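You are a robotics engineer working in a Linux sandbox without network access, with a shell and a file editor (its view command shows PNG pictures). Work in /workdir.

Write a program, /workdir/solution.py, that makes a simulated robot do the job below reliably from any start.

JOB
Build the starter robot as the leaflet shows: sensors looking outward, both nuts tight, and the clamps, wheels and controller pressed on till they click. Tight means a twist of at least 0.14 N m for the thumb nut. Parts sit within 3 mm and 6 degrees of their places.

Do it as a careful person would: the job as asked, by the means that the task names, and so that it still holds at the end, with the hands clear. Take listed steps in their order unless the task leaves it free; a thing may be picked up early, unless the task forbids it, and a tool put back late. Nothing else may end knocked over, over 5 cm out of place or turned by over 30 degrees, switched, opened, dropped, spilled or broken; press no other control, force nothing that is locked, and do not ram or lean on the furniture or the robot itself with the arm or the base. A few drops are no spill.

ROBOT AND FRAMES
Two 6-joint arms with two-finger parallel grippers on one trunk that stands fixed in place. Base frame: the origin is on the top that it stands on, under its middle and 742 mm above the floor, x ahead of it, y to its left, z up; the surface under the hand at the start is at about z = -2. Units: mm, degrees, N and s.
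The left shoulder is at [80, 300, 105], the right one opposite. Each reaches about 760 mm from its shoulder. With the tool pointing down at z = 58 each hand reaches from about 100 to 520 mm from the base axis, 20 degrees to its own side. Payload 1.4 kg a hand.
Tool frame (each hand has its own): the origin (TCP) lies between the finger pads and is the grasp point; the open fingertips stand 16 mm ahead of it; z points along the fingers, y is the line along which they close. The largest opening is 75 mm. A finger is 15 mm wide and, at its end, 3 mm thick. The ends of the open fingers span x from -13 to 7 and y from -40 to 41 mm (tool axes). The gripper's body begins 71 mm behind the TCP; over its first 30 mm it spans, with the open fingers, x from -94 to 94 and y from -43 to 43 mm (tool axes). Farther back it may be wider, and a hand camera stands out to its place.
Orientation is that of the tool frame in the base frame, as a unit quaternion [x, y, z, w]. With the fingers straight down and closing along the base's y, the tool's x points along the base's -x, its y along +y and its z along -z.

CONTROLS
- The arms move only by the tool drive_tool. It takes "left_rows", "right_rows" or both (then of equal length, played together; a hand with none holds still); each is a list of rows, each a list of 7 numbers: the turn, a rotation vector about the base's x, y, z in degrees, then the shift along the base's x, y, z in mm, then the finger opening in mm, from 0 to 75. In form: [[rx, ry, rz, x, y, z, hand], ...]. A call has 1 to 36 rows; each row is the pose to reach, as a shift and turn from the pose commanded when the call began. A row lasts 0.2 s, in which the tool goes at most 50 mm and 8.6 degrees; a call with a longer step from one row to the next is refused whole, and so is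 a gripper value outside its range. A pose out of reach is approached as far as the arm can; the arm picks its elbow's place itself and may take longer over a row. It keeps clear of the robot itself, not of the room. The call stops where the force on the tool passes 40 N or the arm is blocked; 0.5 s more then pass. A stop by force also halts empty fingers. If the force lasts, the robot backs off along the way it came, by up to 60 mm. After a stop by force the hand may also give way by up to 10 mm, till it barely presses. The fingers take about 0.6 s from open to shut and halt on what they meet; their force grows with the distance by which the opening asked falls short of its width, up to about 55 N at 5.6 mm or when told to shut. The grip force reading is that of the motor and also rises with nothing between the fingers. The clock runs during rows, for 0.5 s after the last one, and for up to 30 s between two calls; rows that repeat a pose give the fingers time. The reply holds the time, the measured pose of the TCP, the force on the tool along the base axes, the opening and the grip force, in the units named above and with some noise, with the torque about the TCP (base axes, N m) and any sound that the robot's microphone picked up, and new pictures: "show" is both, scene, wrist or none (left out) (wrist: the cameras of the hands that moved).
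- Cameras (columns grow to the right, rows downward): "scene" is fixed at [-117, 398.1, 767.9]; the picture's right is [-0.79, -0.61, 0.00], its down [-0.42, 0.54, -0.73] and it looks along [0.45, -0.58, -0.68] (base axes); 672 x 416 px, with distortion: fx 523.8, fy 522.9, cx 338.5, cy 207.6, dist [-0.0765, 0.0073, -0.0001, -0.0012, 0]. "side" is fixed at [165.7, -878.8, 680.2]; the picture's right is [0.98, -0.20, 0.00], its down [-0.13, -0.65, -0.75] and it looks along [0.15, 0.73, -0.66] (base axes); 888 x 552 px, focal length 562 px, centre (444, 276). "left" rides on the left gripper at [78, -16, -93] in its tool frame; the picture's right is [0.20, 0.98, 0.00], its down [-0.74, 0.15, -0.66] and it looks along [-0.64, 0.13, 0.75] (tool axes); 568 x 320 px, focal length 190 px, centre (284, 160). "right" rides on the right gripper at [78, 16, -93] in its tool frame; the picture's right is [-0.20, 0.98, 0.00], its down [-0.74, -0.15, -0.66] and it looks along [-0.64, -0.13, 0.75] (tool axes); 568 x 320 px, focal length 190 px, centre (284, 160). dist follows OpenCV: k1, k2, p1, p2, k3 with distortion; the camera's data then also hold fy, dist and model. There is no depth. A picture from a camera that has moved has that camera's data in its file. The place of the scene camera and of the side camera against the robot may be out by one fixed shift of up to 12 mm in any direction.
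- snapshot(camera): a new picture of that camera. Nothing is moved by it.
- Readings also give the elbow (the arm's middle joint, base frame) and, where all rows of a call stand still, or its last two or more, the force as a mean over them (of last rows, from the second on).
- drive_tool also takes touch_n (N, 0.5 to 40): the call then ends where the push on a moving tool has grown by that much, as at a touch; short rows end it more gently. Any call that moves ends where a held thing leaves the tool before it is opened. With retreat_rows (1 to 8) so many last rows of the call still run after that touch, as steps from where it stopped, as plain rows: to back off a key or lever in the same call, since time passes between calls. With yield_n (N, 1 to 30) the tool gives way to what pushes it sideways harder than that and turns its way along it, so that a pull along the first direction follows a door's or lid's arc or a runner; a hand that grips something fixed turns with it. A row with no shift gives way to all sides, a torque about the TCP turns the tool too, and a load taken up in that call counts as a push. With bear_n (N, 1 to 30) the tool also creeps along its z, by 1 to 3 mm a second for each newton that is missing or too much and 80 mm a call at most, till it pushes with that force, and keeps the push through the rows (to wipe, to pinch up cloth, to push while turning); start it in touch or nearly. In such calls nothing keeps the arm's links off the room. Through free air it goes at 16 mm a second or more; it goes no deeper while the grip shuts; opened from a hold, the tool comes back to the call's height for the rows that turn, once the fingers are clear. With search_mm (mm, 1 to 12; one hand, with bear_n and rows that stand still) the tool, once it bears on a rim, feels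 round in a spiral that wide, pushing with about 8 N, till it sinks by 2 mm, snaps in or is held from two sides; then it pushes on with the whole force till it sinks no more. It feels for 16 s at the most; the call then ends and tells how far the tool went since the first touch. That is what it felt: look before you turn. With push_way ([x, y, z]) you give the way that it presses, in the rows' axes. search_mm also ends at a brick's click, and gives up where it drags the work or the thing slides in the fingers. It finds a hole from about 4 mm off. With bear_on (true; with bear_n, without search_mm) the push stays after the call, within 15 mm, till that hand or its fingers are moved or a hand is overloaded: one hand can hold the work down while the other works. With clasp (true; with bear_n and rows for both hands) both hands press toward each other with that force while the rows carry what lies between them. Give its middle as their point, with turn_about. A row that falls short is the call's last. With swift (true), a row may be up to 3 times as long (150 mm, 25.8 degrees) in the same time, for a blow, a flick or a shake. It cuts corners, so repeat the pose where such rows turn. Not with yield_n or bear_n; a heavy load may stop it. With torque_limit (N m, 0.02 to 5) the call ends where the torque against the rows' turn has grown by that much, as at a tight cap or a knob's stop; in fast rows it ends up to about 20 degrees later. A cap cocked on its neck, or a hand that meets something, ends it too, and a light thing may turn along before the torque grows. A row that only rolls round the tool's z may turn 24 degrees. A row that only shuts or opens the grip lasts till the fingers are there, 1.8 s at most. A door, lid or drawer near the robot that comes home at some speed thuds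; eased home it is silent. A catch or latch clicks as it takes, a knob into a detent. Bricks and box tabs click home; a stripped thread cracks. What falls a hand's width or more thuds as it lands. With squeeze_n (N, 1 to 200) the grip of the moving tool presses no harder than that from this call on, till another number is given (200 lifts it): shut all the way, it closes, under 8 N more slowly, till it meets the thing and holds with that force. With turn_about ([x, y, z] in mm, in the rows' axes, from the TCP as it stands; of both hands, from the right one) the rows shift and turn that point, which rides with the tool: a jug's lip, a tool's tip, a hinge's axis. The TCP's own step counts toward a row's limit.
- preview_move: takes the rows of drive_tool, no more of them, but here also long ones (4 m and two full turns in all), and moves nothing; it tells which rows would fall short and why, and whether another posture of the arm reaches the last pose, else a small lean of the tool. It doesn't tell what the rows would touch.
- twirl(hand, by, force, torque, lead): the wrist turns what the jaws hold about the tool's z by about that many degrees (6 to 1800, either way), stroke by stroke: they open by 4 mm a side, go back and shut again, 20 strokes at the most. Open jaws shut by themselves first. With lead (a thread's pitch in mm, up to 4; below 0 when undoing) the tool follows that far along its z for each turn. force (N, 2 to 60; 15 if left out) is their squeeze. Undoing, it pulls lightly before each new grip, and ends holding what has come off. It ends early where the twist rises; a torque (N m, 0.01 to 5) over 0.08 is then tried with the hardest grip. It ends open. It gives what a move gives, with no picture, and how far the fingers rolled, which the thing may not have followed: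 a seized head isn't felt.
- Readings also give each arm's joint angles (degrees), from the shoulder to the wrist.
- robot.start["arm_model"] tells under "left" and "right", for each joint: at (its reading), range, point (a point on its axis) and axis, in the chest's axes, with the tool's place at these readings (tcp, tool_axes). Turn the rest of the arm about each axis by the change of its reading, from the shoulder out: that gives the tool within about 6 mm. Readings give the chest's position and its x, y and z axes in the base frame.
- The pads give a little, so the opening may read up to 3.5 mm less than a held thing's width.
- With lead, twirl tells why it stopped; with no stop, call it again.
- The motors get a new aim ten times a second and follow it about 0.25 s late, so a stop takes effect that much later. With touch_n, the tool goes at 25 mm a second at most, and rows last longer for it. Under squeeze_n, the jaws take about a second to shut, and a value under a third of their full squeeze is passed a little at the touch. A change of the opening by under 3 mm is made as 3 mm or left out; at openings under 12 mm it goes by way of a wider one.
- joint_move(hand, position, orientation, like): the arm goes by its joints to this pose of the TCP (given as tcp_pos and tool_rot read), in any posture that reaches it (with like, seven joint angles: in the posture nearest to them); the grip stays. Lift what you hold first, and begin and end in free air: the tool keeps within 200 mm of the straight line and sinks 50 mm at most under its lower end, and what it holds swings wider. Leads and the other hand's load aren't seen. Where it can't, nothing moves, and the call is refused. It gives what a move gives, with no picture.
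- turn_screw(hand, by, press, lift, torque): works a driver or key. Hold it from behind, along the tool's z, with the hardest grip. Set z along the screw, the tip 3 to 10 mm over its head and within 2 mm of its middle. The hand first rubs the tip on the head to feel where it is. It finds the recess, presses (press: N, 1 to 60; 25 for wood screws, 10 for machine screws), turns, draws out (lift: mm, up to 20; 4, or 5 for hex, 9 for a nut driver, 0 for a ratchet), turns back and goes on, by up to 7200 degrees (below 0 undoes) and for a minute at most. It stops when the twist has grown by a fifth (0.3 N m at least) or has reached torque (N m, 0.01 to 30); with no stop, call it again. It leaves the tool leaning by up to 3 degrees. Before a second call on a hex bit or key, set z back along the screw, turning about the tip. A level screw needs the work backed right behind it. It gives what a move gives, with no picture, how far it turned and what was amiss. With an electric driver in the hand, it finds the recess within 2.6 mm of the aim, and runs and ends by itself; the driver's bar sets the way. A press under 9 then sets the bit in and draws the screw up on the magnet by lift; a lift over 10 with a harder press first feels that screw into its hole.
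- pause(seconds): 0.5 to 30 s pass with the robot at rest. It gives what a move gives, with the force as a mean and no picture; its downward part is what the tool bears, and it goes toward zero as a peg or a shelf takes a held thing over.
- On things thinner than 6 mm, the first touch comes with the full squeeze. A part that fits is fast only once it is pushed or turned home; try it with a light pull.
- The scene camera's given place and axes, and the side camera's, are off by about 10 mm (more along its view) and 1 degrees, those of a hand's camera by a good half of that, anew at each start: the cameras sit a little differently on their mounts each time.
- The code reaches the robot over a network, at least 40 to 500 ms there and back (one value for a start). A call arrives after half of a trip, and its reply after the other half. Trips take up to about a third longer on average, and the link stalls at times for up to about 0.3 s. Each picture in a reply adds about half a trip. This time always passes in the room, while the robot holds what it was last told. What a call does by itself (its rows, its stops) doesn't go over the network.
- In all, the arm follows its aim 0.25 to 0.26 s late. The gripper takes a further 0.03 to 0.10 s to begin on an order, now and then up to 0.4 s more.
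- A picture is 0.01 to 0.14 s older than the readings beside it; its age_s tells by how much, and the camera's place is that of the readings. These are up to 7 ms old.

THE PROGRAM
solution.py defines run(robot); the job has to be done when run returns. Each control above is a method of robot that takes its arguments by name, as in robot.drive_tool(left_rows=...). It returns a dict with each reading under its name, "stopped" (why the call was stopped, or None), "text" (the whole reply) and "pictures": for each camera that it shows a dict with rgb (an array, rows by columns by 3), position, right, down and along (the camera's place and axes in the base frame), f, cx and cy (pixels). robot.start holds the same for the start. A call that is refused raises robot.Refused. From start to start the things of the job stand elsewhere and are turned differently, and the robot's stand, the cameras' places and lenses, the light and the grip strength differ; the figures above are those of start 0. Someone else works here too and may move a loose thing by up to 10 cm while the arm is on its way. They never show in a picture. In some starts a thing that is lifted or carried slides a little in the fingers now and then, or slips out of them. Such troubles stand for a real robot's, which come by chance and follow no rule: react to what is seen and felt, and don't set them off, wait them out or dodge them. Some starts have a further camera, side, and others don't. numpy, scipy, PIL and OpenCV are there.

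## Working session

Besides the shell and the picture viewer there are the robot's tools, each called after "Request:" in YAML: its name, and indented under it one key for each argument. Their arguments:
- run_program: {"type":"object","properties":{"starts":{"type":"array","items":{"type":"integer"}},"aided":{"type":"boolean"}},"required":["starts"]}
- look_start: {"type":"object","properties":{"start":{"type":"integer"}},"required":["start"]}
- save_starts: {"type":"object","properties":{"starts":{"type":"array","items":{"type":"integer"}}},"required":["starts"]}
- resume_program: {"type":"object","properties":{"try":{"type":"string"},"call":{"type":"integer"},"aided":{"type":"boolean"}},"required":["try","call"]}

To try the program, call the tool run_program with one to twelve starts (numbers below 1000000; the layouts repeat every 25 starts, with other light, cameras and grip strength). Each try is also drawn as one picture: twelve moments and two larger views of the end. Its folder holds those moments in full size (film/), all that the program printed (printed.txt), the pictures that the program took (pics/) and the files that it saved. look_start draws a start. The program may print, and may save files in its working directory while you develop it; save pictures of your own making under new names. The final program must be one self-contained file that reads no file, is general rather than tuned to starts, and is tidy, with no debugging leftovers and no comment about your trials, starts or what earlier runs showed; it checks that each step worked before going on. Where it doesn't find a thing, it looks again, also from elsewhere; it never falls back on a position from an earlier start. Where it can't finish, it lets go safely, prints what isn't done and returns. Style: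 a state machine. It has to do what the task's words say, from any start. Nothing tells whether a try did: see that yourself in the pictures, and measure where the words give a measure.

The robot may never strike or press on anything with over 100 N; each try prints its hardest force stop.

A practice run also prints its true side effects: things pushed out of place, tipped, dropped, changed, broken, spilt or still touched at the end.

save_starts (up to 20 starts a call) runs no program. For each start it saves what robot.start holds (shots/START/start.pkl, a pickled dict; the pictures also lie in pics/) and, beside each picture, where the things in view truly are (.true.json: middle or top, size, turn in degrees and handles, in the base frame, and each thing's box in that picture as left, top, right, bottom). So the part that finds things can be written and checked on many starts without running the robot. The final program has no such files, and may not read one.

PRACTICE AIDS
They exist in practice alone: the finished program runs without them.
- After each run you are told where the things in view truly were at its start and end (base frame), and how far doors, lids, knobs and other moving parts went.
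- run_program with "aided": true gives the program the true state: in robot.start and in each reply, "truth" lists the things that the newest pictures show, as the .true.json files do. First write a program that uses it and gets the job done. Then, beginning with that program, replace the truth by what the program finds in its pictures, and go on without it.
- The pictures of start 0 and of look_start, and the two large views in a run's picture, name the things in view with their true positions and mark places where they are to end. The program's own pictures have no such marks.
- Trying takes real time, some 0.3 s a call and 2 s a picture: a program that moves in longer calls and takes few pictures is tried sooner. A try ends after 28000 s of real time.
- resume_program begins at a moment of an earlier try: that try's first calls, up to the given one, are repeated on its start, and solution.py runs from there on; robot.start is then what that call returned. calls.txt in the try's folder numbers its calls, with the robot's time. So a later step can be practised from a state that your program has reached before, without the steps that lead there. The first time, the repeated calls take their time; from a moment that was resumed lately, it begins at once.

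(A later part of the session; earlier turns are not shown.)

Request:
run_program:
  starts: [126,127,128,129,130,131,132,133,134,135,136,137]
  aided: false

```text
start 126: the program ran to its end; ended at 2561 s after 1260 calls; force stops 0; side effects: none; picture: runs/067_start126/film.png
truly, at the start (base frame, mm): robot chassis middle [362.0, -198.0, 15.0], turned 55.0 degrees; square motor middle [255.0, -91.0, -2.0], turned 155.0 degrees; square motor middle [436.0, -287.0, -2.0], turned 127.0 degrees; spacer middle [257.0, -266.0, 2.0], turned 68.0 degrees; spacer middle [619.0, -419.0, 2.0], turned -83.0 degrees; spacer middle [203.0, -226.0, 2.0], turned 150.0 degrees; spacer middle [506.0, -339.0, 2.0], turned 157.0 degrees; deck board middle [325.0, -8.0, 7.0], turned -74.0 degrees; yellow battery middle [105.0, -87.0, -2.0], turned -60.0 degrees; wall sensor middle [508.0, -398.0, 4.0], turned 38.0 degrees; wall sensor middle [279.0, -402.0, 4.0], turned -67.0 degrees; wall sensor middle [459.0, -232.0, 4.0], turned -59.0 degrees; motor clamp middle [173.0, 59.0, -3.0], turned 70.0 degrees; drive wheel middle [200.0, 2.0, 14.0], turned -63.0 degrees; thumb nut middle [241.0, -319.0, -2.0], turned -29.0 degrees; motor clamp middle [404.0, -111.0, -3.0], turned -149.0 degrees
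truly, at the end (base frame, mm): robot chassis middle [347.0, -195.0, 15.0], turned 153.0 degrees; square motor middle [363.0, -234.0, 10.0], turned -32.0 degrees; square motor middle [303.0, -203.0, 14.0], turned 153.0 degrees; spacer middle [296.0, -223.0, 14.0], turned -100.0 degrees; spacer middle [321.0, -189.0, 14.0], turned 4.0 degrees; spacer middle [355.0, -253.0, 14.0], turned 31.0 degrees; spacer middle [367.0, -213.0, 14.0], turned -52.0 degrees; deck board middle [335.0, -219.0, 31.0], turned 153.0 degrees; yellow battery middle [355.0, -180.0, 10.0], turned -27.0 degrees; wall sensor middle [372.0, -146.0, 16.0], turned 153.0 degrees; wall sensor middle [397.0, -171.0, 16.0], turned 108.0 degrees; wall sensor middle [338.0, -141.0, 17.0], turned -162.0 degrees; motor clamp middle [356.0, -231.0, 12.0], turned 154.0 degrees; drive wheel middle [283.0, -193.0, 18.0], turned -33.0 degrees; thumb nut middle [296.0, -224.0, 36.0], turned 169.0 degrees; motor clamp middle [314.0, -209.0, 14.0], turned -27.0 degrees
Setback: the two hands have no room at the nut.
Setback: the fingers missed the nut.
Setback: the chassis gave way.
The starter robot is built.

start 127: the program ran to its end; ended at 2456 s after 1084 calls; force stops 0; side effects: none; picture: runs/067_start127/film.png
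truly, at the start (base frame, mm): robot chassis middle [354.0, -81.0, 16.0], turned 135.0 degrees; square motor middle [258.0, -219.0, 0.0], turned 105.0 degrees; square motor middle [446.0, -200.0, 0.0], turned 157.0 degrees; spacer middle [222.0, -251.0, 4.0], turned 82.0 degrees; spacer middle [513.0, -393.0, 4.0], turned -136.0 degrees; spacer middle [76.0, -41.0, 4.0], turned -97.0 degrees; spacer middle [511.0, -122.0, 4.0], turned -2.0 degrees; deck board middle [270.0, 82.0, 9.0], turned -68.0 degrees; yellow battery middle [259.0, 247.0, -1.0], turned 43.0 degrees; wall sensor middle [285.0, -291.0, 6.0], turned -39.0 degrees; wall sensor middle [306.0, -156.0, 6.0], turned -25.0 degrees; wall sensor middle [440.0, -419.0, 6.0], turned 127.0 degrees; motor clamp middle [223.0, -76.0, -1.0], turned -34.0 degrees; drive wheel middle [157.0, -105.0, 16.0], turned -41.0 degrees; thumb nut middle [398.0, -381.0, -1.0], turned 60.0 degrees; motor clamp middle [534.0, -352.0, -1.0], turned 93.0 degrees
truly, at the end (base frame, mm): robot chassis middle [340.0, -147.0, 16.0], turned -178.0 degrees; square motor middle [373.0, -173.0, 12.0], turned -2.0 degrees; square motor middle [310.0, -175.0, 12.0], turned 7.0 degrees; spacer middle [375.0, -194.0, 16.0], turned 4.0 degrees; spacer middle [366.0, -152.0, 16.0], turned 56.0 degrees; spacer middle [309.0, -196.0, 16.0], turned 172.0 degrees; spacer middle [314.0, -154.0, 16.0], turned -24.0 degrees; deck board middle [341.0, -174.0, 33.0], turned -178.0 degrees; yellow battery middle [340.0, -129.0, 12.0], turned -178.0 degrees; wall sensor middle [305.0, -104.0, 18.0], turned -133.0 degrees; wall sensor middle [372.0, -101.0, 19.0], turned 137.0 degrees; wall sensor middle [338.0, -92.0, 18.0], turned -178.0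 degrees; motor clamp middle [318.0, -175.0, 13.0], turned 4.0 degrees; drive wheel middle [288.0, -176.0, 12.0], turned 113.0 degrees; thumb nut middle [375.0, -194.0, 38.0], turned 114.0 degrees; motor clamp middle [366.0, -173.0, 13.0], turned -177.0 degrees
Setback: the clamp is not where it was.
Setback: the two hands have no room at the nut.
The starter robot is built.

start 128: the program ran to its end; ended at 2045 s after 985 calls; force stops 0; side effects: none; picture: runs/067_start128/film.png
truly, at the start (base frame, mm): robot chassis middle [250.0, 204.0, 21.0], turned -133.0 degrees; square motor middle [426.0, 199.0, 5.0], turned 75.0 degrees; square motor middle [166.0, 135.0, 5.0], turned 36.0 degrees; spacer middle [533.0, 371.0, 9.0], turned -61.0 degrees; spacer middle [116.0, 4.0, 9.0], turned -22.0 degrees; spacer middle [525.0, 96.0, 9.0], turned -92.0 degrees; spacer middle [266.0, 82.0, 9.0], turned -146.0 degrees; deck board middle [532.0, 232.0, 14.0], turned -115.0 degrees; yellow battery middle [619.0, 367.0, 4.0], turned 102.0 degrees; wall sensor middle [429.0, 110.0, 11.0], turned -35.0 degrees; wall sensor middle [209.0, -140.0, 11.0], turned -100.0 degrees; wall sensor middle [450.0, 155.0, 11.0], turned 73.0 degrees; motor clamp middle [346.0, 91.0, 4.0], turned 129.0 degrees; drive wheel middle [344.0, 347.0, 21.0], turned -147.0 degrees; thumb nut middle [317.0, 130.0, 4.0], turned -40.0 degrees; motor clamp middle [356.0, 246.0, 4.0], turned 180.0 degrees
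truly, at the end (base frame, mm): robot chassis middle [332.0, 184.0, 21.0], turned -5.0 degrees; square motor middle [303.0, 214.0, 17.0], turned 171.0 degrees; square motor middle [366.0, 209.0, 17.0], turned -180.0 degrees; spacer middle [358.0, 188.0, 21.0], turned -14.0 degrees; spacer middle [307.0, 193.0, 21.0], turned -59.0 degrees; spacer middle [303.0, 235.0, 21.0], turned 128.0 degrees; deck board middle [334.0, 211.0, 38.0], turned -4.0 degrees; yellow battery middle [331.0, 166.0, 16.0], turned 176.0 degrees; wall sensor middle [295.0, 143.0, 23.0], turned -50.0 degrees; wall sensor middle [361.0, 137.0, 23.0], turned 41.0 degrees; wall sensor middle [328.0, 129.0, 23.0], turned -5.0 degrees; motor clamp middle [358.0, 209.0, 18.0], turned -5.0 degrees; drive wheel middle [281.0, 215.0, 17.0], turned -127.0 degrees; thumb nut middle [303.0, 235.0, 43.0], turned 14.0 degrees; motor clamp middle [310.0, 213.0, 18.0], turned 176.0 degrees; drive wheel middle [388.0, 207.0, 17.0], turned 112.0 degrees
Setback: the spacer is not where it was.
Setback: the two hands have no room at the nut.
Setback: the two hands have no room at the nut.
Setback: the two hands have no room at the nut.
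The starter robot is built.

start 129: the program ran to its end; ended at 2513 s after 999 calls; force stops 1, the hardest at 40 N; side effects: none; picture: runs/067_start129/film.png
truly, at the start (base frame, mm): robot chassis middle [391.0, 179.0, 21.0], turned -47.0 degrees; square motor middle [424.0, 294.0, 4.0], turned 48.0 degrees; square motor middle [304.0, 81.0, 4.0], turned 35.0 degrees; spacer middle [740.0, 333.0, 8.0], turned -99.0 degrees; spacer middle [389.0, -110.0, 8.0], turned -164.0 degrees; spacer middle [472.0, 336.0, 8.0], turned -10.0 degrees; spacer middle [243.0, 163.0, 8.0], turned 33.0 degrees; deck board middle [548.0, 305.0, 13.0], turned -138.0 degrees; yellow battery middle [496.0, 112.0, 4.0], turned -60.0 degrees; wall sensor middle [68.0, 112.0, 10.0], turned 172.0 degrees; wall sensor middle [283.0, 135.0, 10.0], turned 176.0 degrees; wall sensor middle [437.0, 52.0, 10.0], turned 5.0 degrees; motor clamp middle [325.0, 229.0, 3.0], turned 54.0 degrees; drive wheel middle [366.0, 340.0, 20.0], turned -130.0 degrees; thumb nut middle [143.0, 167.0, 4.0], turned -134.0 degrees; motor clamp middle [290.0, -192.0, 3.0], turned 70.0 degrees
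truly, at the end (base frame, mm): robot chassis middle [332.0, 166.0, 21.0], turned 18.0 degrees; square motor middle [353.0, 202.0, 16.0], turned 100.0 degrees; square motor middle [293.0, 183.0, 16.0], turned 12.0 degrees; spacer middle [305.0, 164.0, 20.0], turned 86.0 degrees; spacer middle [349.0, 223.0, 20.0], turned -122.0 degrees; spacer middle [354.0, 180.0, 20.0], turned -172.0 degrees; spacer middle [285.0, 203.0, 20.0], turned 162.0 degrees; deck board middle [323.0, 192.0, 37.0], turned 18.0 degrees; yellow battery middle [337.0, 150.0, 16.0], turned 17.0 degrees; wall sensor middle [348.0, 114.0, 22.0], turned 18.0 degrees; wall sensor middle [313.0, 114.0, 22.0], turned -27.0 degrees; wall sensor middle [377.0, 135.0, 22.0], turned 63.0 degrees; motor clamp middle [300.0, 185.0, 18.0], turned 15.0 degrees; drive wheel middle [375.0, 209.0, 16.0], turned 103.0 degrees; thumb nut middle [348.0, 223.0, 42.0], turned 64.0 degrees; motor clamp middle [346.0, 200.0, 18.0], turned -162.0 degrees
Setback: no hand can take the spacer.
Setback: something keeps the fingers from the spacer.
Setback: no hand can take the spacer.
Setback: something keeps the fingers from the spacer.
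Setback: no hand can take the spacer.
Setback: the deck is not where it was.
Setback: the two hands have no room at the nut.
Setback: the controller is not where it was.
Setback: the controller is not where it was.
The starter robot is built.

start 130: the program ran to its end; ended at 2125 s after 854 calls; force stops 0; side effects: none; picture: runs/067_start130/film.png
truly, at the start (base frame, mm): robot chassis middle [355.0, -165.0, 18.0], turned -107.0 degrees; square motor middle [184.0, -159.0, 1.0], turned 57.0 degrees; square motor middle [138.0, -239.0, 1.0], turned 85.0 degrees; spacer middle [94.0, 32.0, 5.0], turned 137.0 degrees; spacer middle [349.0, -579.0, 5.0], turned 168.0 degrees; spacer middle [236.0, -145.0, 5.0], turned -7.0 degrees; spacer middle [226.0, -306.0, 5.0], turned 65.0 degrees; deck board middle [324.0, -12.0, 10.0], turned -110.0 degrees; yellow battery middle [156.0, 71.0, 0.0], turned 62.0 degrees; wall sensor middle [142.0, -474.0, 7.0], turned -117.0 degrees; wall sensor middle [388.0, -603.0, 7.0], turned 163.0 degrees; wall sensor middle [220.0, -382.0, 7.0], turned 167.0 degrees; motor clamp middle [153.0, -24.0, 0.0], turned 56.0 degrees; drive wheel middle [122.0, -86.0, 17.0], turned -69.0 degrees; thumb nut middle [265.0, -335.0, 0.0], turned 144.0 degrees; motor clamp middle [235.0, -216.0, 0.0], turned -164.0 degrees
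truly, at the end (base frame, mm): robot chassis middle [307.0, -153.0, 18.0], turned -166.0 degrees; square motor middle [345.0, -171.0, 13.0], turned 10.0 degrees; square motor middle [284.0, -187.0, 13.0], turned 19.0 degrees; spacer middle [351.0, -191.0, 17.0], turned -26.0 degrees; spacer middle [334.0, -152.0, 17.0], turned 34.0 degrees; spacer middle [287.0, -208.0, 17.0], turned -104.0 degrees; spacer middle [283.0, -165.0, 17.0], turned 3.0 degrees; deck board middle [314.0, -179.0, 34.0], turned -166.0 degrees; yellow battery middle [303.0, -136.0, 13.0], turned 14.0 degrees; wall sensor middle [264.0, -118.0, 19.0], turned -121.0 degrees; wall sensor middle [329.0, -102.0, 19.0], turned 149.0 degrees; wall sensor middle [293.0, -100.0, 19.0], turned -165.0 degrees; motor clamp middle [291.0, -185.0, 15.0], turned -166.0 degrees; drive wheel middle [262.0, -193.0, 13.0], turned -82.0 degrees; thumb nut middle [287.0, -208.0, 39.0], turned 6.0 degrees; motor clamp middle [337.0, -173.0, 15.0], turned -166.0 degrees
Setback: the two hands have no room at the nut.
The starter robot is built.

start 131: the program crashed; ended at 64 s after 10 calls; force stops 0; side effects: none; picture: runs/067_start131/film.png
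truly, at the start (base frame, mm): robot chassis middle [356.0, -81.0, 19.0], turned -176.0 degrees; square motor middle [185.0, 126.0, 2.0], turned 89.0 degrees; square motor middle [247.0, -67.0, 2.0], turned 85.0 degrees; spacer middle [246.0, 118.0, 6.0], turned 92.0 degrees; spacer middle [199.0, 45.0, 6.0], turned 84.0 degrees; spacer middle [174.0, -144.0, 6.0], turned -146.0 degrees; spacer middle [288.0, -196.0, 6.0], turned -117.0 degrees; deck board middle [380.0, 259.0, 11.0], turned -69.0 degrees; yellow battery middle [389.0, 391.0, 1.0], turned 124.0 degrees; wall sensor middle [284.0, -347.0, 8.0], turned -100.0 degrees; wall sensor middle [457.0, -126.0, 8.0], turned -122.0 degrees; wall sensor middle [438.0, -255.0, 8.0], turned -1.0 degrees; motor clamp middle [231.0, 165.0, 1.0], turned 33.0 degrees; drive wheel middle [144.0, 217.0, 18.0], turned -123.0 degrees; thumb nut middle [301.0, 73.0, 1.0], turned 111.0 degrees; motor clamp middle [421.0, 17.0, 1.0], turned 18.0 degrees
truly, at the end (base frame, mm): robot chassis middle [356.0, -81.0, 19.0], turned -176.0 degrees; square motor middle [185.0, 126.0, 2.0], turned 89.0 degrees; square motor middle [247.0, -67.0, 2.0], turned 85.0 degrees; spacer middle [246.0, 118.0, 6.0], turned 92.0 degrees; spacer middle [199.0, 45.0, 6.0], turned 84.0 degrees; spacer middle [174.0, -144.0, 6.0], turned -146.0 degrees; spacer middle [288.0, -196.0, 6.0], turned -117.0 degrees; deck board middle [380.0, 259.0, 11.0], turned -69.0 degrees; yellow battery middle [389.0, 391.0, 1.0], turned 124.0 degrees; wall sensor middle [284.0, -347.0, 8.0], turned -100.0 degrees; wall sensor middle [457.0, -126.0, 8.0], turned -122.0 degrees; wall sensor middle [438.0, -255.0, 8.0], turned -1.0 degrees; motor clamp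 middle [231.0, 165.0, 1.0], turned 33.0 degrees; drive wheel middle [144.0, 217.0, 18.0], turned -123.0 degrees; thumb nut middle [301.0, 73.0, 1.0], turned 111.0 degrees; motor clamp middle [421.0, 17.0, 1.0], turned 18.0 degrees
Setback: the leaflet was not found.
Traceback (most recent call last):
  File "solution.py", line 2819, in run
    builder.build(builder.orient)
    ~~~~~~~~~~~~~^^^^^^^^^^^^^^^^
  File "solution.py", line 2629, in build
    state = state()
  File "solution.py", line 2673, in seek_chassis
    self.survey([KINDS["chassis"]], 25)
    ~~~~~~~~~~~^^^^^^^^^^^^^^^^^^^^^^^^
  File "solution.py", line 1759, in survey
    viewpoints = self.viewpoints()
  File "solution.py", line 1647, in viewpoints
    if (self.kit_area(tool[:3, 3]) > 0 and joint_room(arm.joints_for(tool)) > 2 and
        ~~~~~~~~~~~~~^^^^^^^^^^^^^
  File "solution.py", line 1624, in kit_area
    along, back, _ = np.moveaxis(carry(inv(self.pose(self.leaflet)), points), -1, 0)
                                           ~~~~~~~~~^^^^^^^^^^^^^^
  File "solution.py", line 1065, in pose
    return (arm.tool if arm else self.world.pose(thing.place)) @ thing.offset
                                                                 ^^^^^^^^^^^^
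AttributeError: 'NoneType' object has no attribute 'offset'

start 132: the program ran to its end; ended at 2194 s after 1076 calls; force stops 0; side effects: none; picture: runs/067_start132/film.png
truly, at the start (base frame, mm): robot chassis middle [404.0, 49.0, 19.0], turned -177.0 degrees; square motor middle [198.0, 32.0, 3.0], turned 49.0 degrees; square motor middle [206.0, -98.0, 3.0], turned 107.0 degrees; spacer middle [444.0, -169.0, 7.0], turned 103.0 degrees; spacer middle [147.0, 73.0, 7.0], turned 123.0 degrees; spacer middle [295.0, -74.0, 7.0], turned 161.0 degrees; spacer middle [346.0, -139.0, 7.0], turned 111.0 degrees; deck board middle [467.0, 216.0, 12.0], turned -87.0 degrees; yellow battery middle [233.0, 153.0, 2.0], turned 121.0 degrees; wall sensor middle [221.0, -283.0, 9.0], turned 26.0 degrees; wall sensor middle [211.0, -411.0, 9.0], turned -62.0 degrees; wall sensor middle [296.0, -399.0, 9.0], turned -135.0 degrees; motor clamp middle [424.0, -72.0, 2.0], turned -3.0 degrees; drive wheel middle [345.0, 164.0, 18.0], turned -83.0 degrees; thumb nut middle [458.0, -338.0, 2.0], turned -51.0 degrees; motor clamp middle [262.0, -325.0, 2.0], turned -164.0 degrees
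truly, at the end (base frame, mm): robot chassis middle [283.0, 36.0, 19.0], turned -156.0 degrees; square motor middle [265.0, -2.0, 15.0], turned -151.0 degrees; square motor middle [323.0, 24.0, 15.0], turned -161.0 degrees; spacer middle [262.0, 20.0, 18.0], turned -140.0 degrees; spacer middle [273.0, -22.0, 18.0], turned 59.0 degrees; spacer middle [309.0, 41.0, 18.0], turned 69.0 degrees; spacer middle [333.0, 6.0, 18.0], turned 107.0 degrees; deck board middle [294.0, 11.0, 35.0], turned -156.0 degrees; yellow battery middle [276.0, 53.0, 14.0], turned -156.0 degrees; wall sensor middle [261.0, 86.0, 21.0], turned -155.0 degrees; wall sensor middle [234.0, 63.0, 21.0], turned -111.0 degrees; wall sensor middle [296.0, 90.0, 21.0], turned 159.0 degrees; motor clamp middle [316.0, 21.0, 16.0], turned -157.0 degrees; drive wheel middle [343.0, 33.0, 15.0], turned -66.0 degrees; thumb nut middle [272.0, -22.0, 40.0], turned 149.0 degrees; motor clamp middle [272.0, 1.0, 16.0], turned -155.0 degrees
Setback: the two hands have no room at the nut.
Setback: the two hands have no room at the nut.
The starter robot is built.

start 133: the program ran to its end; ended at 1998 s after 1030 calls; force stops 0; side effects: none; picture: runs/067_start133/film.png
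truly, at the start (base frame, mm): robot chassis middle [294.0, 136.0, 15.0], turned -70.0 degrees; square motor middle [323.0, 251.0, -2.0], turned 122.0 degrees; square motor middle [327.0, 24.0, -2.0], turned 90.0 degrees; spacer middle [433.0, 205.0, 2.0], turned 178.0 degrees; spacer middle [292.0, 44.0, 2.0], turned -46.0 degrees; spacer middle [112.0, 150.0, 2.0], turned 34.0 degrees; spacer middle [231.0, -297.0, 2.0], turned -31.0 degrees; deck board middle [403.0, 392.0, 7.0], turned -81.0 degrees; yellow battery middle [243.0, 293.0, -2.0], turned 134.0 degrees; wall sensor middle [140.0, -64.0, 4.0], turned -148.0 degrees; wall sensor middle [185.0, 40.0, 4.0], turned -169.0 degrees; wall sensor middle [354.0, -236.0, 4.0], turned 10.0 degrees; motor clamp middle [374.0, 497.0, -3.0], turned -141.0 degrees; drive wheel middle [313.0, 367.0, 14.0], turned -89.0 degrees; thumb nut middle [356.0, -43.0, -2.0], turned 20.0 degrees; motor clamp middle [387.0, 238.0, -3.0], turned -178.0 degrees
truly, at the end (base frame, mm): robot chassis middle [320.0, 76.0, 15.0], turned -36.0 degrees; square motor middle [310.0, 117.0, 10.0], turned 139.0 degrees; square motor middle [361.0, 79.0, 10.0], turned 54.0 degrees; spacer middle [375.0, 96.0, 14.0], turned 157.0 degrees; spacer middle [321.0, 134.0, 14.0], turned -174.0 degrees; spacer middle [344.0, 66.0, 14.0], turned -11.0 degrees; spacer middle [302.0, 96.0, 14.0], turned -124.0 degrees; deck board middle [335.0, 98.0, 31.0], turned -36.0 degrees; yellow battery middle [309.0, 62.0, 10.0], turned 144.0 degrees; wall sensor middle [267.0, 60.0, 17.0], turned -82.0 degrees; wall sensor middle [320.0, 20.0, 17.0], turned 9.0 degrees; wall sensor middle [287.0, 32.0, 17.0], turned -36.0 degrees; motor clamp middle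 [355.0, 84.0, 12.0], turned 143.0 degrees; drive wheel middle [379.0, 66.0, 10.0], turned 40.0 degrees; thumb nut middle [375.0, 95.0, 36.0], turned -32.0 degrees; motor clamp middle [316.0, 112.0, 12.0], turned 144.0 degrees
Setback: something is in the way of the spacer.
Setback: the spacer is not where it was.
Setback: no hand can take the spacer.
Setback: something keeps the fingers from the spacer.
Setback: the two hands have no room at the nut.
Setback: the two hands have no room at the nut.
The starter robot is built.

start 134: the program ran to its end; ended at 1028 s after 326 calls; force stops 0; side effects: none; picture: runs/067_start134/film.png
truly, at the start (base frame, mm): robot chassis middle [549.0, -49.0, 20.0], turned -8.0 degrees; square motor middle [670.0, 39.0, 3.0], turned -18.0 degrees; square motor middle [436.0, 34.0, 3.0], turned -26.0 degrees; spacer middle [806.0, -210.0, 7.0], turned -41.0 degrees; spacer middle [157.0, -203.0, 7.0], turned 145.0 degrees; spacer middle [378.0, -35.0, 7.0], turned 30.0 degrees; spacer middle [465.0, -180.0, 7.0], turned -130.0 degrees; deck board middle [694.0, -159.0, 12.0], turned -176.0 degrees; yellow battery middle [587.0, -166.0, 3.0], turned 32.0 degrees; wall sensor middle [533.0, -169.0, 9.0], turned -126.0 degrees; wall sensor middle [417.0, -69.0, 9.0], turned 159.0 degrees; wall sensor middle [540.0, 155.0, 9.0], turned 109.0 degrees; motor clamp middle [564.0, 98.0, 2.0], turned 129.0 degrees; drive wheel middle [750.0, 111.0, 19.0], turned -160.0 degrees; thumb nut middle [220.0, -7.0, 3.0], turned -118.0 degrees; motor clamp middle [689.0, -11.0, 2.0], turned -4.0 degrees
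truly, at the end (base frame, mm): robot chassis middle [443.0, 32.0, 20.0], turned 36.0 degrees; square motor middle [401.0, 35.0, 15.0], turned -28.0 degrees; square motor middle [356.0, 27.0, 3.0], turned -39.0 degrees; spacer middle [806.0, -210.0, 7.0], turned -41.0 degrees; spacer middle [157.0, -203.0, 7.0], turned 145.0 degrees; spacer middle [386.0, -149.0, 7.0], turned 92.0 degrees; spacer middle [465.0, -180.0, 7.0], turned -130.0 degrees; deck board middle [694.0, -159.0, 12.0], turned -176.0 degrees; yellow battery middle [587.0, -166.0, 3.0], turned 32.0 degrees; wall sensor middle [533.0, -169.0, 9.0], turned -126.0 degrees; wall sensor middle [135.0, -48.0, 9.0], turned 135.0 degrees; wall sensor middle [540.0, 155.0, 9.0], turned 109.0 degrees; motor clamp middle [436.0, 200.0, 2.0], turned 180.0 degrees; drive wheel middle [750.0, 111.0, 19.0], turned -160.0 degrees; thumb nut middle [220.0, -7.0, 3.0], turned -118.0 degrees; motor clamp middle [689.0, -11.0, 2.0], turned -4.0 degrees
Setback: no hand gets at the place of the motor.
Setback: no hand can take the motor.
Setback: no hand can take the motor.
Setback: no hand can take the motor.
Setback: no hand can take the motor.
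Setback: no hand can take the motor.
Setback: no hand can take the motor.
Setback: no hand can take the motor.
Setback: no hand can take the motor.
Setback: no hand can take the motor.
Setback: no hand can take the motor.
Setback: no hand can take the motor.
Setback: no hand can take the motor.
Setback: no hand can take the motor.
Setback: no hand can take the motor.
Setback: no hand can take the motor.
Setback: no hand can take the motor.
Setback: no hand can take the motor.
Setback: no hand can take the motor.
Stopped because no hand can take the motor. Not done: motor, clamp, clamp, wheel, wheel, battery, sensor, sensor, sensor, spacer, spacer, spacer, spacer, deck, nut, nut, controller.

start 135: the program ran to its end; ended at 2497 s after 1033 calls; force stops 0; side effects: none; picture: runs/067_start135/film.png
truly, at the start (base frame, mm): robot chassis middle [410.0, -25.0, 18.0], turned 165.0 degrees; square motor middle [217.0, -128.0, 1.0], turned 147.0 degrees; square motor middle [332.0, -262.0, 1.0], turned 143.0 degrees; spacer middle [529.0, -134.0, 5.0], turned 153.0 degrees; spacer middle [636.0, -313.0, 5.0], turned 175.0 degrees; spacer middle [116.0, 157.0, 5.0], turned -103.0 degrees; spacer middle [338.0, -186.0, 5.0], turned -112.0 degrees; deck board middle [259.0, 79.0, 10.0], turned -19.0 degrees; yellow battery middle [228.0, -23.0, 1.0], turned -147.0 degrees; wall sensor middle [323.0, -108.0, 7.0], turned -1.0 degrees; wall sensor middle [436.0, -176.0, 7.0], turned -9.0 degrees; wall sensor middle [480.0, -104.0, 7.0], turned 104.0 degrees; motor clamp middle [402.0, -275.0, 0.0], turned 49.0 degrees; drive wheel middle [175.0, 31.0, 17.0], turned -69.0 degrees; thumb nut middle [263.0, -232.0, 1.0], turned 61.0 degrees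; motor clamp middle [297.0, -63.0, 0.0], turned 143.0 degrees
truly, at the end (base frame, mm): robot chassis middle [261.0, -89.0, 18.0], turned 175.0 degrees; square motor middle [227.0, -113.0, 13.0], turned 180.0 degrees; square motor middle [290.0, -119.0, 13.0], turned 170.0 degrees; spacer middle [235.0, -93.0, 17.0], turned -121.0 degrees; spacer middle [286.0, -97.0, 17.0], turned -58.0 degrees; spacer middle [223.0, -134.0, 17.0], turned -11.0 degrees; spacer middle [289.0, -140.0, 17.0], turned 168.0 degrees; deck board middle [258.0, -116.0, 34.0], turned 175.0 degrees; yellow battery middle [262.0, -71.0, 13.0], turned 175.0 degrees; wall sensor middle [298.0, -48.0, 19.0], turned 130.0 degrees; wall sensor middle [231.0, -42.0, 19.0], turned -141.0 degrees; wall sensor middle [266.0, -34.0, 20.0], turned 175.0 degrees; motor clamp middle [282.0, -118.0, 15.0], turned -3.0 degrees; drive wheel middle [312.0, -120.0, 13.0], turned -89.0 degrees; thumb nut middle [289.0, -140.0, 39.0], turned -33.0 degrees; motor clamp middle [234.0, -114.0, 15.0], turned -5.0 degrees
Setback: no hand gets at the place of the wheel.
Setback: the spacer is not where it was.
Setback: the two hands have no room at the nut.
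Setback: the two hands have no room at the nut.
The starter robot is built.

start 136: the program ran to its end; ended at 2257 s after 1094 calls; force stops 0; side effects: none; picture: runs/067_start136/film.png
truly, at the start (base frame, mm): robot chassis middle [286.0, 73.0, 18.0], turned -83.0 degrees; square motor middle [237.0, 164.0, 1.0], turned 104.0 degrees; square motor middle [274.0, -61.0, 1.0], turned 83.0 degrees; spacer middle [300.0, 151.0, 5.0], turned -128.0 degrees; spacer middle [162.0, -224.0, 5.0], turned -113.0 degrees; spacer middle [146.0, 41.0, 5.0], turned 160.0 degrees; spacer middle [383.0, -38.0, 5.0], turned 116.0 degrees; deck board middle [344.0, 268.0, 10.0], turned -95.0 degrees; yellow battery middle [404.0, 141.0, 1.0], turned -109.0 degrees; wall sensor middle [175.0, -146.0, 7.0], turned -10.0 degrees; wall sensor middle [182.0, -2.0, 7.0], turned 16.0 degrees; wall sensor middle [362.0, -333.0, 7.0], turned -63.0 degrees; motor clamp middle [464.0, -50.0, 0.0], turned -62.0 degrees; drive wheel middle [251.0, 298.0, 17.0], turned -77.0 degrees; thumb nut middle [479.0, -217.0, 1.0], turned -42.0 degrees; motor clamp middle [182.0, 142.0, 0.0], turned -122.0 degrees
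truly, at the end (base frame, mm): robot chassis middle [286.0, -42.0, 18.0], turned -164.0 degrees; square motor middle [325.0, -60.0, 13.0], turned -65.0 degrees; square motor middle [264.0, -78.0, 13.0], turned 21.0 degrees; spacer middle [313.0, -41.0, 17.0], turned -18.0 degrees; spacer middle [263.0, -56.0, 17.0], turned 149.0 degrees; spacer middle [269.0, -98.0, 17.0], turned 54.0 degrees; spacer middle [331.0, -80.0, 17.0], turned 104.0 degrees; deck board middle [294.0, -69.0, 34.0], turned -163.0 degrees; yellow battery middle [281.0, -26.0, 13.0], turned -164.0 degrees; wall sensor middle [242.0, -10.0, 19.0], turned -119.0 degrees; wall sensor middle [306.0, 9.0, 19.0], turned 152.0 degrees; wall sensor middle [271.0, 10.0, 19.0], turned -163.0 degrees; motor clamp middle [317.0, -62.0, 15.0], turned 16.0 degrees; drive wheel middle [242.0, -84.0, 13.0], turned -74.0 degrees; thumb nut middle [332.0, -80.0, 39.0], turned 160.0 degrees; motor clamp middle [271.0, -76.0, 15.0], turned -164.0 degrees
Setback: no hand gets at the place of the wheel.
Setback: the two hands have no room at the nut.
Setback: the two hands have no room at the nut.
The starter robot is built.

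start 137: the program ran to its end; ended at 2593 s after 1204 calls; force stops 0; side effects: none; picture: runs/067_start137/film.png
truly, at the start (base frame, mm): robot chassis middle [416.0, -103.0, 24.0], turned -145.0 degrees; square motor middle [202.0, -193.0, 7.0], turned 120.0 degrees; square motor middle [276.0, -290.0, 7.0], turned -180.0 degrees; spacer middle [425.0, -230.0, 11.0], turned -172.0 degrees; spacer middle [312.0, -57.0, 11.0], turned 64.0 degrees; spacer middle [339.0, -253.0, 11.0], turned 11.0 degrees; spacer middle [563.0, -214.0, 11.0], turned 27.0 degrees; deck board middle [216.0, 78.0, 16.0], turned -34.0 degrees; yellow battery middle [111.0, 66.0, 7.0], turned 88.0 degrees; wall sensor middle [360.0, -180.0, 13.0], turned -128.0 degrees; wall sensor middle [641.0, -402.0, 13.0], turned 146.0 degrees; wall sensor middle [546.0, -345.0, 13.0], turned -158.0 degrees; motor clamp middle [280.0, -161.0, 6.0], turned -110.0 degrees; drive wheel middle [213.0, -48.0, 23.0], turned -66.0 degrees; thumb nut middle [760.0, -283.0, 7.0], turned 38.0 degrees; motor clamp middle [449.0, -407.0, 6.0], turned -165.0 degrees
truly, at the end (base frame, mm): robot chassis middle [401.0, -91.0, 24.0], turned 164.0 degrees; square motor middle [363.0, -109.0, 19.0], turned 169.0 degrees; square motor middle [424.0, -127.0, 19.0], turned -102.0 degrees; spacer middle [424.0, -105.0, 23.0], turned -109.0 degrees; spacer middle [419.0, -147.0, 23.0], turned -177.0 degrees; spacer middle [374.0, -90.0, 23.0], turned -159.0 degrees; spacer middle [355.0, -129.0, 23.0], turned 142.0 degrees; deck board middle [393.0, -118.0, 40.0], turned 164.0 degrees; yellow battery middle [406.0, -74.0, 19.0], turned -16.0 degrees; wall sensor middle [381.0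, -40.0, 26.0], turned -151.0 degrees; wall sensor middle [445.0, -59.0, 25.0], turned 118.0 degrees; wall sensor middle [416.0, -39.0, 25.0], turned 164.0 degrees; motor clamp middle [416.0, -125.0, 21.0], turned -17.0 degrees; drive wheel middle [445.0, -133.0, 19.0], turned -93.0 degrees; thumb nut middle [419.0, -147.0, 45.0], turned 122.0 degrees; motor clamp middle [371.0, -111.0, 22.0], turned -15.0 degrees
Setback: the clamp is not where it was.
Setback: no hand gets at the place of the wheel.
Setback: the sensor does not come to lie right.
Setback: the two hands have no room at the nut.
Setback: no hand can take the nut.
The starter robot is built.
```

```bash
cd /workdir && cat src/m_builder.py && cat src/ib_survey.py | head -150
```

```text
# ------------------------------------------------------------------ the state machine

PARTS = [kind for kind in KINDS.values() if kind.pinches]
PATIENCE, MOST_DRAGS = 8, 10
MOST_TRIES = {"": 2, "hooks": PATIENCE}
MISHAPS = (Trouble, ArithmeticError, LookupError, ValueError)


class Builder(Fastener):
    """Each state is a method that does one step and gives the next state."""

    def __init__(self, robot):
        super().__init__(robot)
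        self.part = self.taking = self.putting = self.trouble = None

    def build(self, state):
        while state:
            try:
                state = state()
            except MISHAPS as trouble:
                log("TROUBLE", repr(trouble), where(trouble))
                print(f"Setback: {trouble}.")
                self.trouble = trouble
                if isinstance(trouble, Awkward) and self.slides < 3:
                    state = self.shift_chassis
                elif isinstance(trouble, Unhandy) and self.drags < MOST_DRAGS:
                    state = self.draw_near
                else:
                    self.setbacks += 1
                    state = self.recover if self.setbacks < PATIENCE else self.finish

    def open_seats(self):
        """The empty seats of the leaflet's first step that is not done."""
        empty = [seat for seat in SEATS if not any(thing.seat is seat for thing in self.fitted)]
        return [seat for seat in empty if seat.kind is empty[0].kind]

    def orient(self):
        self.locate_leaflet()
        for arm in self.arms:
            with contextlib.suppress(Trouble):
                self.leave_leaflet(arm)
        self.survey(PARTS, 36)
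        self.refine_leaflet(0)
        return self.choose

    def choose(self):
        log("", save(self))
        seats = self.open_seats()
        if any(thing not in self.things for thing in self.fitted) or not self.all_of(KINDS["chassis"]):
            return self.seek_chassis
        if not self.fitted and self.slides < 3 and remoteness(self.middle(self.chassis)) > 520:
            return self.shift_chassis
        if not all(thing.home for thing in self.fitted):
            return self.fasten
        if not seats:
            return self.finish
        if all(thing.seat for thing in self.all_of(seats[0].kind)):
            return self.seek_part
        if self.setbacks in (2, 4, 6) and self.trouble or any(arm.held and arm.held.kind is not seats[0].kind for arm in self.arms):
            return self.put_aside
        self.part, self.taking, self.putting = self.plan(seats)
        return self.deliver if self.holder(self.part) else self.take

    def seek_chassis(self):
        self.survey([KINDS["chassis"]], 25)
        if self.lacking([KINDS["chassis"]]):
            raise Trouble("the chassis was not found")
        for thing in self.fitted:
            thing.place = self.chassis.place
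        self.things += self.fitted
        return self.choose

    def seek_part(self):
        kind = self.open_seats()[0].kind
        for looks in (6, 25):
            self.survey([kind], looks, lambda: self.at_hand(kind))
            if not self.at_hand(kind):
                self.unseen = np.maximum(self.unseen, 0.15)
            self.upset |= set(self.lacking([kind]))
        if all(thing.seat for thing in self.all_of(kind)):
            raise Trouble(f"no {kind.name} was found")
        return self.choose

    def take(self):
        self.failed.append(self.taking.tool)
        self.pick(self.part, self.taking)
        self.failed.pop()
        return self.deliver

    def deliver(self):
        if self.putting.station.seat:
            self.fit(self.part, self.putting)
            return self.tick_off if self.part.home else self.choose
        self.set_down(self.part, self.putting)
        self.stops += 1
        if self.stops > 4:
            raise Trouble(f"the {self.part.kind.name} does not come to lie right")
        return self.choose

    def tick_off(self):
        """A part is home, so the next one gets the full patience."""
        self.setbacks = self.slides = self.drags = self.stops = 0
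        self.used, self.failed = [], []
        for arm in self.arms:
            arm.bumps = arm.bumps[-2:]
        return self.choose

    def put_aside(self):
        """Empties the hands, so that a part can be taken afresh."""
        self.trouble = None
        for arm in self.arms:
            if arm.held:
                self.set_down(arm.held, self.plan_rest(arm))
        return self.choose

    def shift_chassis(self):
        self.slides += 1
        self.lift_hands()
        self.slide(*self.plan_slide(self.turning_cost))
        return self.choose

    def draw_near(self):
        """Draws a part that no hand can take to a better place, or first takes away a part that lies next to it."""
        thing, self.drags = self.trouble.thing, self.drags + 1
        self.survey([thing.kind], 4, lambda: thing.sure or thing not in self.things)
        if thing not in self.things:
            return self.choose
        gaps = {other: length(self.middle(other) - self.middle(thing))
                for other in self.things if self.loose(other) and other.kind in PARTS[1:]}
        neighbours = [other for other in sorted(gaps, key=gaps.get) if 0 < gaps[other] < 160]
        for boldness in (0, 12, 18, 24, 30):
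            if way := self.plan_drag(thing, self.bold_obstacles(thing, boldness)):
                log("drag", thing.kind.name, self.middle(thing), boldness, way[0].gap, way[0].tool[:3, 2], round(way[0].station.pose[2, 3] - self.world.table))
                (self.rake if way[0].station.kind is RAKE else self.drag)(thing, *way)
                return self.choose
            for other in neighbours:
                if stance := best_stance([Station(self, other.kind, self.pose(other), self.bold_obstacles(other, boldness / 2))]):
                    log("clear", other.kind.name)
                    self.pick(other, stance)
                    return self.put_aside
        if self.setbacks % 2 and length(self.middle(self.chassis) - self.middle(thing)) < 130:
            raise Awkward(f"the {thing.kind.name} lies too close to the chassis")
        self.forget(thing)
        raise Trouble(f"the {thing.kind.name} is out of reach")

    def fasten(self):
        part = self.part = next(thing for thing in self.fitted if not thing.home)
        if part.tries > (1 if part.proud > part.seat.snug + 1.5 else MOST_TRIES.get(part.seat.hold, 3)):
            return self.take_out
        ways = {MOTOR: self.press_on, CLAMP: self.press_on, WHEEL: self.squeeze_on, NUT: self.screw_down, CONTROLLER: self.press_on}
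        ways.get(part.kind.solid, self.press_again)(part)
        if not part.home:
            raise Trouble(f"the {part.kind.name} is not fast")
        return self.tick_off

    def take_out(self):
        """Takes a part that has missed its seat off the chassis again."""
        part, stance = self.part, self.stance_at(self.part.kind, self.pose(self.part), self.part)
        self.fitted.remove(part)
        part.seat, part.place = None, self.world.new_place()
        self.world.put(part.place, self.pose(self.chassis), 2)
        self.pick(part, stance)
        return self.choose

    def recover(self):
        """Forgets what was lost and takes the hands up out of the work."""
        if isinstance(self.trouble, Lost):
            thing, arm = self.trouble.thing, self.holder(self.trouble.thing)
            if not arm or arm.gap < 6:
                self.forget(thing)
            if arm and arm.gap < 6:
                arm.held, self.drops = None, self.drops + 1
                self.setbacks = min(self.setbacks, max(self.drops - 4, 0))
                self.upset.add(thing.kind)
            if thing.seat:
                self.fitted.remove(thing)
                self.upset.add(thing.kind)
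        self.lift_hands()
        return self.choose

    def lift_hands(self):
        for arm in sorted(self.arms, key=lambda arm: arm.busy):
            if arm.tool[2, 3] < self.world.table + 85:
                arm.command, arm.busy = None, False
                arm.move(shift(z=10) @ arm.tool @ shift(z=arm.tool[2, 3] - self.world.table - 85), 8)

    def finish(self):
        """Puts down what is held, takes the hands clear of the work and tells what isn't done."""
        trouble = self.trouble
        last_steps = [functools.partial(step, arm) for step in (self.let_go, self.stand_back) for arm in self.arms]
        for step in (self.lift_hands, self.put_aside, *last_steps):
            with contextlib.suppress(*MISHAPS):
                step()
        left = [seat.kind.name for seat in SEATS if not any(thing.seat is seat and thing.home for thing in self.fitted)]
        print(f"Stopped because {trouble}. Not done: {', '.join(left)}." if left else "The starter robot is built.")
        for thing in self.fitted:
            if thing.doubtful:
                print(f"A {thing.kind.name} would go no deeper and may stand proud of its seat.")

    def let_go(self, arm):
        """Lowers what an arm still holds till it touches something, and leaves it there."""
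        if arm.held:
            arm.move(shift(z=-self.height(arm.held)) @ arm.tool, 4, touch_n=5)
            self.release(arm, arm.gap + 1)
            self.withdraw(arm)

    def stand_back(self, arm):
        self.make_way(arm, self.middle(self.chassis)[None] + [(0, 0, 0), (0, 0, 100)])


def run(robot):
    builder = Builder(robot)
    builder.build(builder.orient)
# ------------------------------------------------------------------ looking over the table

CELLS = np.mgrid[-90:900:25, -750:751:25, 10:11].reshape(3, -1).T.astype(float)
NARROW = 14.0
CLEAR_FIND, LEAFLET_FOUND = 0.38, 150


def stated_camera(data):
    pose = shift(*data["position"])
    pose[:3, :3] = Rotation.from_matrix(np.c_[data["right"], data["down"], data["along"]]).as_matrix()
    return pose


def around(point, width):
    """A bell of height 1 over the cells of the table."""
    return np.exp(-0.5 * (length(CELLS[:, :2] - point[:2]) / width) ** 2)


class Surveyor(Watcher):
    def __init__(self, robot):
        super().__init__(robot)
        self.leaflet, self.unseen, self.fitted, self.used = None, np.ones(len(CELLS)), [], []
        self.odd, self.shown = np.zeros((2, len(CELLS)))
        self.views = [(arm, arm.joints, self.picture(arm, robot.start)) for arm in self.arms]

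    def middle(self, thing):
        return carry(self.pose(thing), thing.kind.solid.middle)

    def all_of(self, kind):
        return [thing for thing in self.things if thing.kind is kind]

    def loose(self, thing):
        return bool(thing.kind.colours) and not thing.seat and not self.holder(thing)

    def forget(self, thing):
        """Drops what is known of a thing and of what is fitted on it, and draws the next looks to where it was."""
        self.unseen += 3 * around(self.middle(thing), 70)
        gone = [thing] + self.fitted * (thing.kind is KINDS["chassis"])
        self.things = [other for other in self.things if other not in gone]

    def unexplained(self):
        """For each cell of the table, how much of it doesn't look bare though no known thing is near."""
        outlines = np.vstack([carry(self.pose(thing), thing.kind.skeleton) for thing in self.things if not self.holder(thing)])
        return self.odd / (self.shown + 0.3) * (KDTree(outlines[:, :2]).query(CELLS[:, :2])[0] > 25)

    def hand_views(self):
        return [(picture, self.world.tool(arm.hand, joints) @ arm.mount) for arm, joints, picture in self.views]

    def locate_leaflet(self):
        """Finds the leaflet in the first pictures, or else with the arms tucked in and turned to and fro."""
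        fixed = [data for camera, data in self.robot.start["pictures"].items() if camera not in HANDS]
        for swing in (None, 0, 35, -35, 70):
            for arm in self.arms * (swing is not None):
                goal = folded(self.views[HANDS.index(arm.hand)][1][0] + max(swing, 0) * INWARD[arm.hand], roll=swing)
                reply = self.follow(arm, postures_between(arm.hand, arm.joints, goal, 30), NARROW, show="both")
                self.views.append((arm, arm.joints, self.picture(arm, reply)))
                fixed[0] = reply["pictures"]["scene"]
            pose, score = find_leaflet([(Picture(data), stated_camera(data)) for data in fixed] + self.hand_views())
            if score > LEAFLET_FOUND:
                self.leaflet, self.leeway = self.add(KINDS["leaflet"], SAME, pose, 0), 45
                return
        raise Trouble("the leaflet was not found")

    def crowding(self, arm, postures):
        """How near to the leaflet, and to the walls behind it, an arm comes on its way through these postures."""
        links = [carry(inv(self.pose(self.leaflet)), link_points(arm.hand, joints)[7:]) for joints in postures]
        nearness = 130 - np.array([(LEAFLET.distance(points, 130), SURROUNDINGS.distance(points, 130)) for points in links])
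        return nearness[:, 0].max() ** 3 / 60 + nearness[-1] @ nearness[-1] + 8 * abs(postures[-1][0] - arm.joints[0])

    def leave_leaflet(self, arm):
        """Takes a hand that starts near the leaflet straight away from its side or its face, and draws the arm in."""
        if self.clearance(arm, arm.tool, arm.gap, self.obstacles()) < 10:
            leaflet = self.pose(self.leaflet)
            along, back, _ = carry(inv(leaflet), arm.tool[:3, 3])
            away = leaflet[:3, :3] @ ((55 * np.sign(along), -8, 0) if back > 20 else (0, -50, 0))
            arm.move(shift(*away) @ arm.tool, 12, opening=NARROW)
            ways = [postures_between(arm.hand, arm.joints, folded(arm.joints[0] + swing, fold), 25)
                    for swing in range(-30, 31, 10) for fold in (DRAWN_IN, TUCKED)]
            self.follow(arm, min(ways, key=lambda postures: self.crowding(arm, postures)))

    def leaflet_shown(self, picture, camera):
        """How much of the leaflet's print a hand's camera has before it, above the fingers."""
        view = inv(camera) @ self.pose(self.leaflet) @ turn(x=60)
        points = carry(view, np.mgrid[-200:201:40, 20:300:40, 0:1].reshape(3, -1).T)
        shown = (points[:, 2] > 20) & picture.holds(picture.project(points)) & (points[:, 1] < np.abs(points[:, 0]))
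        return shown @ np.clip(-unit(points) @ view[:3, 2], 0, 0.5)

    def refine_leaflet(self, leeway):
        """Fits the leaflet to the best views of it; from then on the arms give it this leeway."""
        views = sorted(self.hand_views(), key=lambda view: -self.leaflet_shown(*view))
        pose, score = find_leaflet(views[:10], self.pose(self.leaflet))
        if score > LEAFLET_FOUND:
            self.world.put(self.leaflet.place, pose, 0)
            self.leeway = min(self.leeway, leeway)
        log("leaflet", pose[:2, 3], round(yaw_of(pose)), round(score))

    def kit_area(self, points):
        """How likely a part is to lie at these points: the kit is spread in front of the leaflet and beside it."""
        along, back, _ = np.moveaxis(carry(inv(self.pose(self.leaflet)), points), -1, 0)
        return (np.clip((590 - np.abs(along)) / 170, 0, 1) * np.clip((560 + back) / 160, 0, 1) *
                (back < np.where(np.abs(along) < 200, 20, 170)))

    def sharpness(self, arm, tool):
        """For each cell of the table, how well the hand's camera shows it from this pose, from 0 to 1."""
        picture, view, hand = self.views[HANDS.index(arm.hand)][2], inv(tool @ arm.mount), inv(arm.mount)
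        points = carry(view, CELLS)
        seen = (points[:, 2] > 20) & picture.holds(picture.project(points), 22) & (length(points) < FARTHEST + 40)
        scene = [(fingers(NARROW + 10), hand), (fingers(0), hand), (housing(arm.hand, NARROW), hand), (FIXTURES, view),
                 (LEAFLET, view @ self.pose(self.leaflet))]
        seen[seen] = render(scene, points[seen] / points[seen, 2:], np.zeros(3))[0] < 0
        return seen * np.clip((FARTHEST + 40 - length(points)) / 150, 0, 1)

    def viewpoints(self):
        """The poses from which the table can be looked at, each with its arm and what it shows of the table and of the leaflet."""
        found, obstacles = [], self.obstacles()
        stances = [(reach, 105, 0, roll) for reach in (170, 250, 330, 410) for roll in (-100, -50, 0, 50, 100)]
        stances += [(reach, height, tilt, roll) for reach, height, tilt in ((490, 105, -15), (580, 105, -35))
                    for roll in (-80, -35, 0, 35, 80)]
        for arm, swing, (reach, height, tilt, roll) in itertools.product(self.arms, range(-75, 106, 15), stances):
            tool = (shift(*BASE[arm.hand][:2], height) @ turn(z=swing * INWARD[arm.hand]) @ shift(reach) @
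                    turn(y=tilt) @ DOWN @ turn(z=roll))
            if (self.kit_area(tool[:3, 3]) > 0 and joint_room(arm.joints_for(tool)) > 2 and
                    self.clearance(arm, tool, NARROW, obstacles) > 12):
                found.append((arm, tool, np.r_[self.sharpness(arm, tool), self.leaflet_shown(self.views[0][2], tool @ arm.mount)]))
        return found

    def likely_rests(self, kind):
        """Parts lie as they were laid out till one is upset; none is on a stand once all its stands are empty."""
        stands = self.all_of(KINDS.get(kind.name + " stand"))
        return kind.rests[len(stands) >= kind.count:] if kind in self.upset else [SAME]

    def lenience(self, kind):
        """By what factor an upset part may look less like itself, the longer it gives trouble."""
        return 1 + 0.12 * min(self.setbacks, 4) * (kind in self.upset)

    def spot(self, arm, picture):
        """The clear finds of a picture, no two at one place, and the kinds looked for; doubtful ones draw the next looks."""
        chassis = KINDS["chassis"]
        built = [thing for thing in self.things if thing.seat or self.holder(thing) or thing is self.leaflet]
        built += self.all_of(chassis) * any(thing.seat for thing in built)
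        robot = [(FIXTURES, inv(arm.camera)), (HAND.solid, inv(arm.camera) @ self.other(arm).tool)]
        view = Overhead(picture, arm.camera, self.world.table, self.scene(arm, built) + robot, self.kit_area)
        kinds = [kind for kind in KINDS.values() if kind.colours and sum(thing.kind is kind for thing in built) < kind.count]
        if self.fitted and chassis in kinds:
            finds = [replace(find, kind=chassis, support=find.support * (1 + len(self.fitted) / 60))
                     for find in view.finds(assembly(*[thing.seat for thing in self.fitted]), [SAME])]
            kinds = [chassis]
        else:
            finds = [replace(find, support=find.support * self.lenience(kind), hue=find.hue + 2 * self.lenience(kind) - 2)
                     for kind in kinds for find in view.finds(kind, self.likely_rests(kind))]
```

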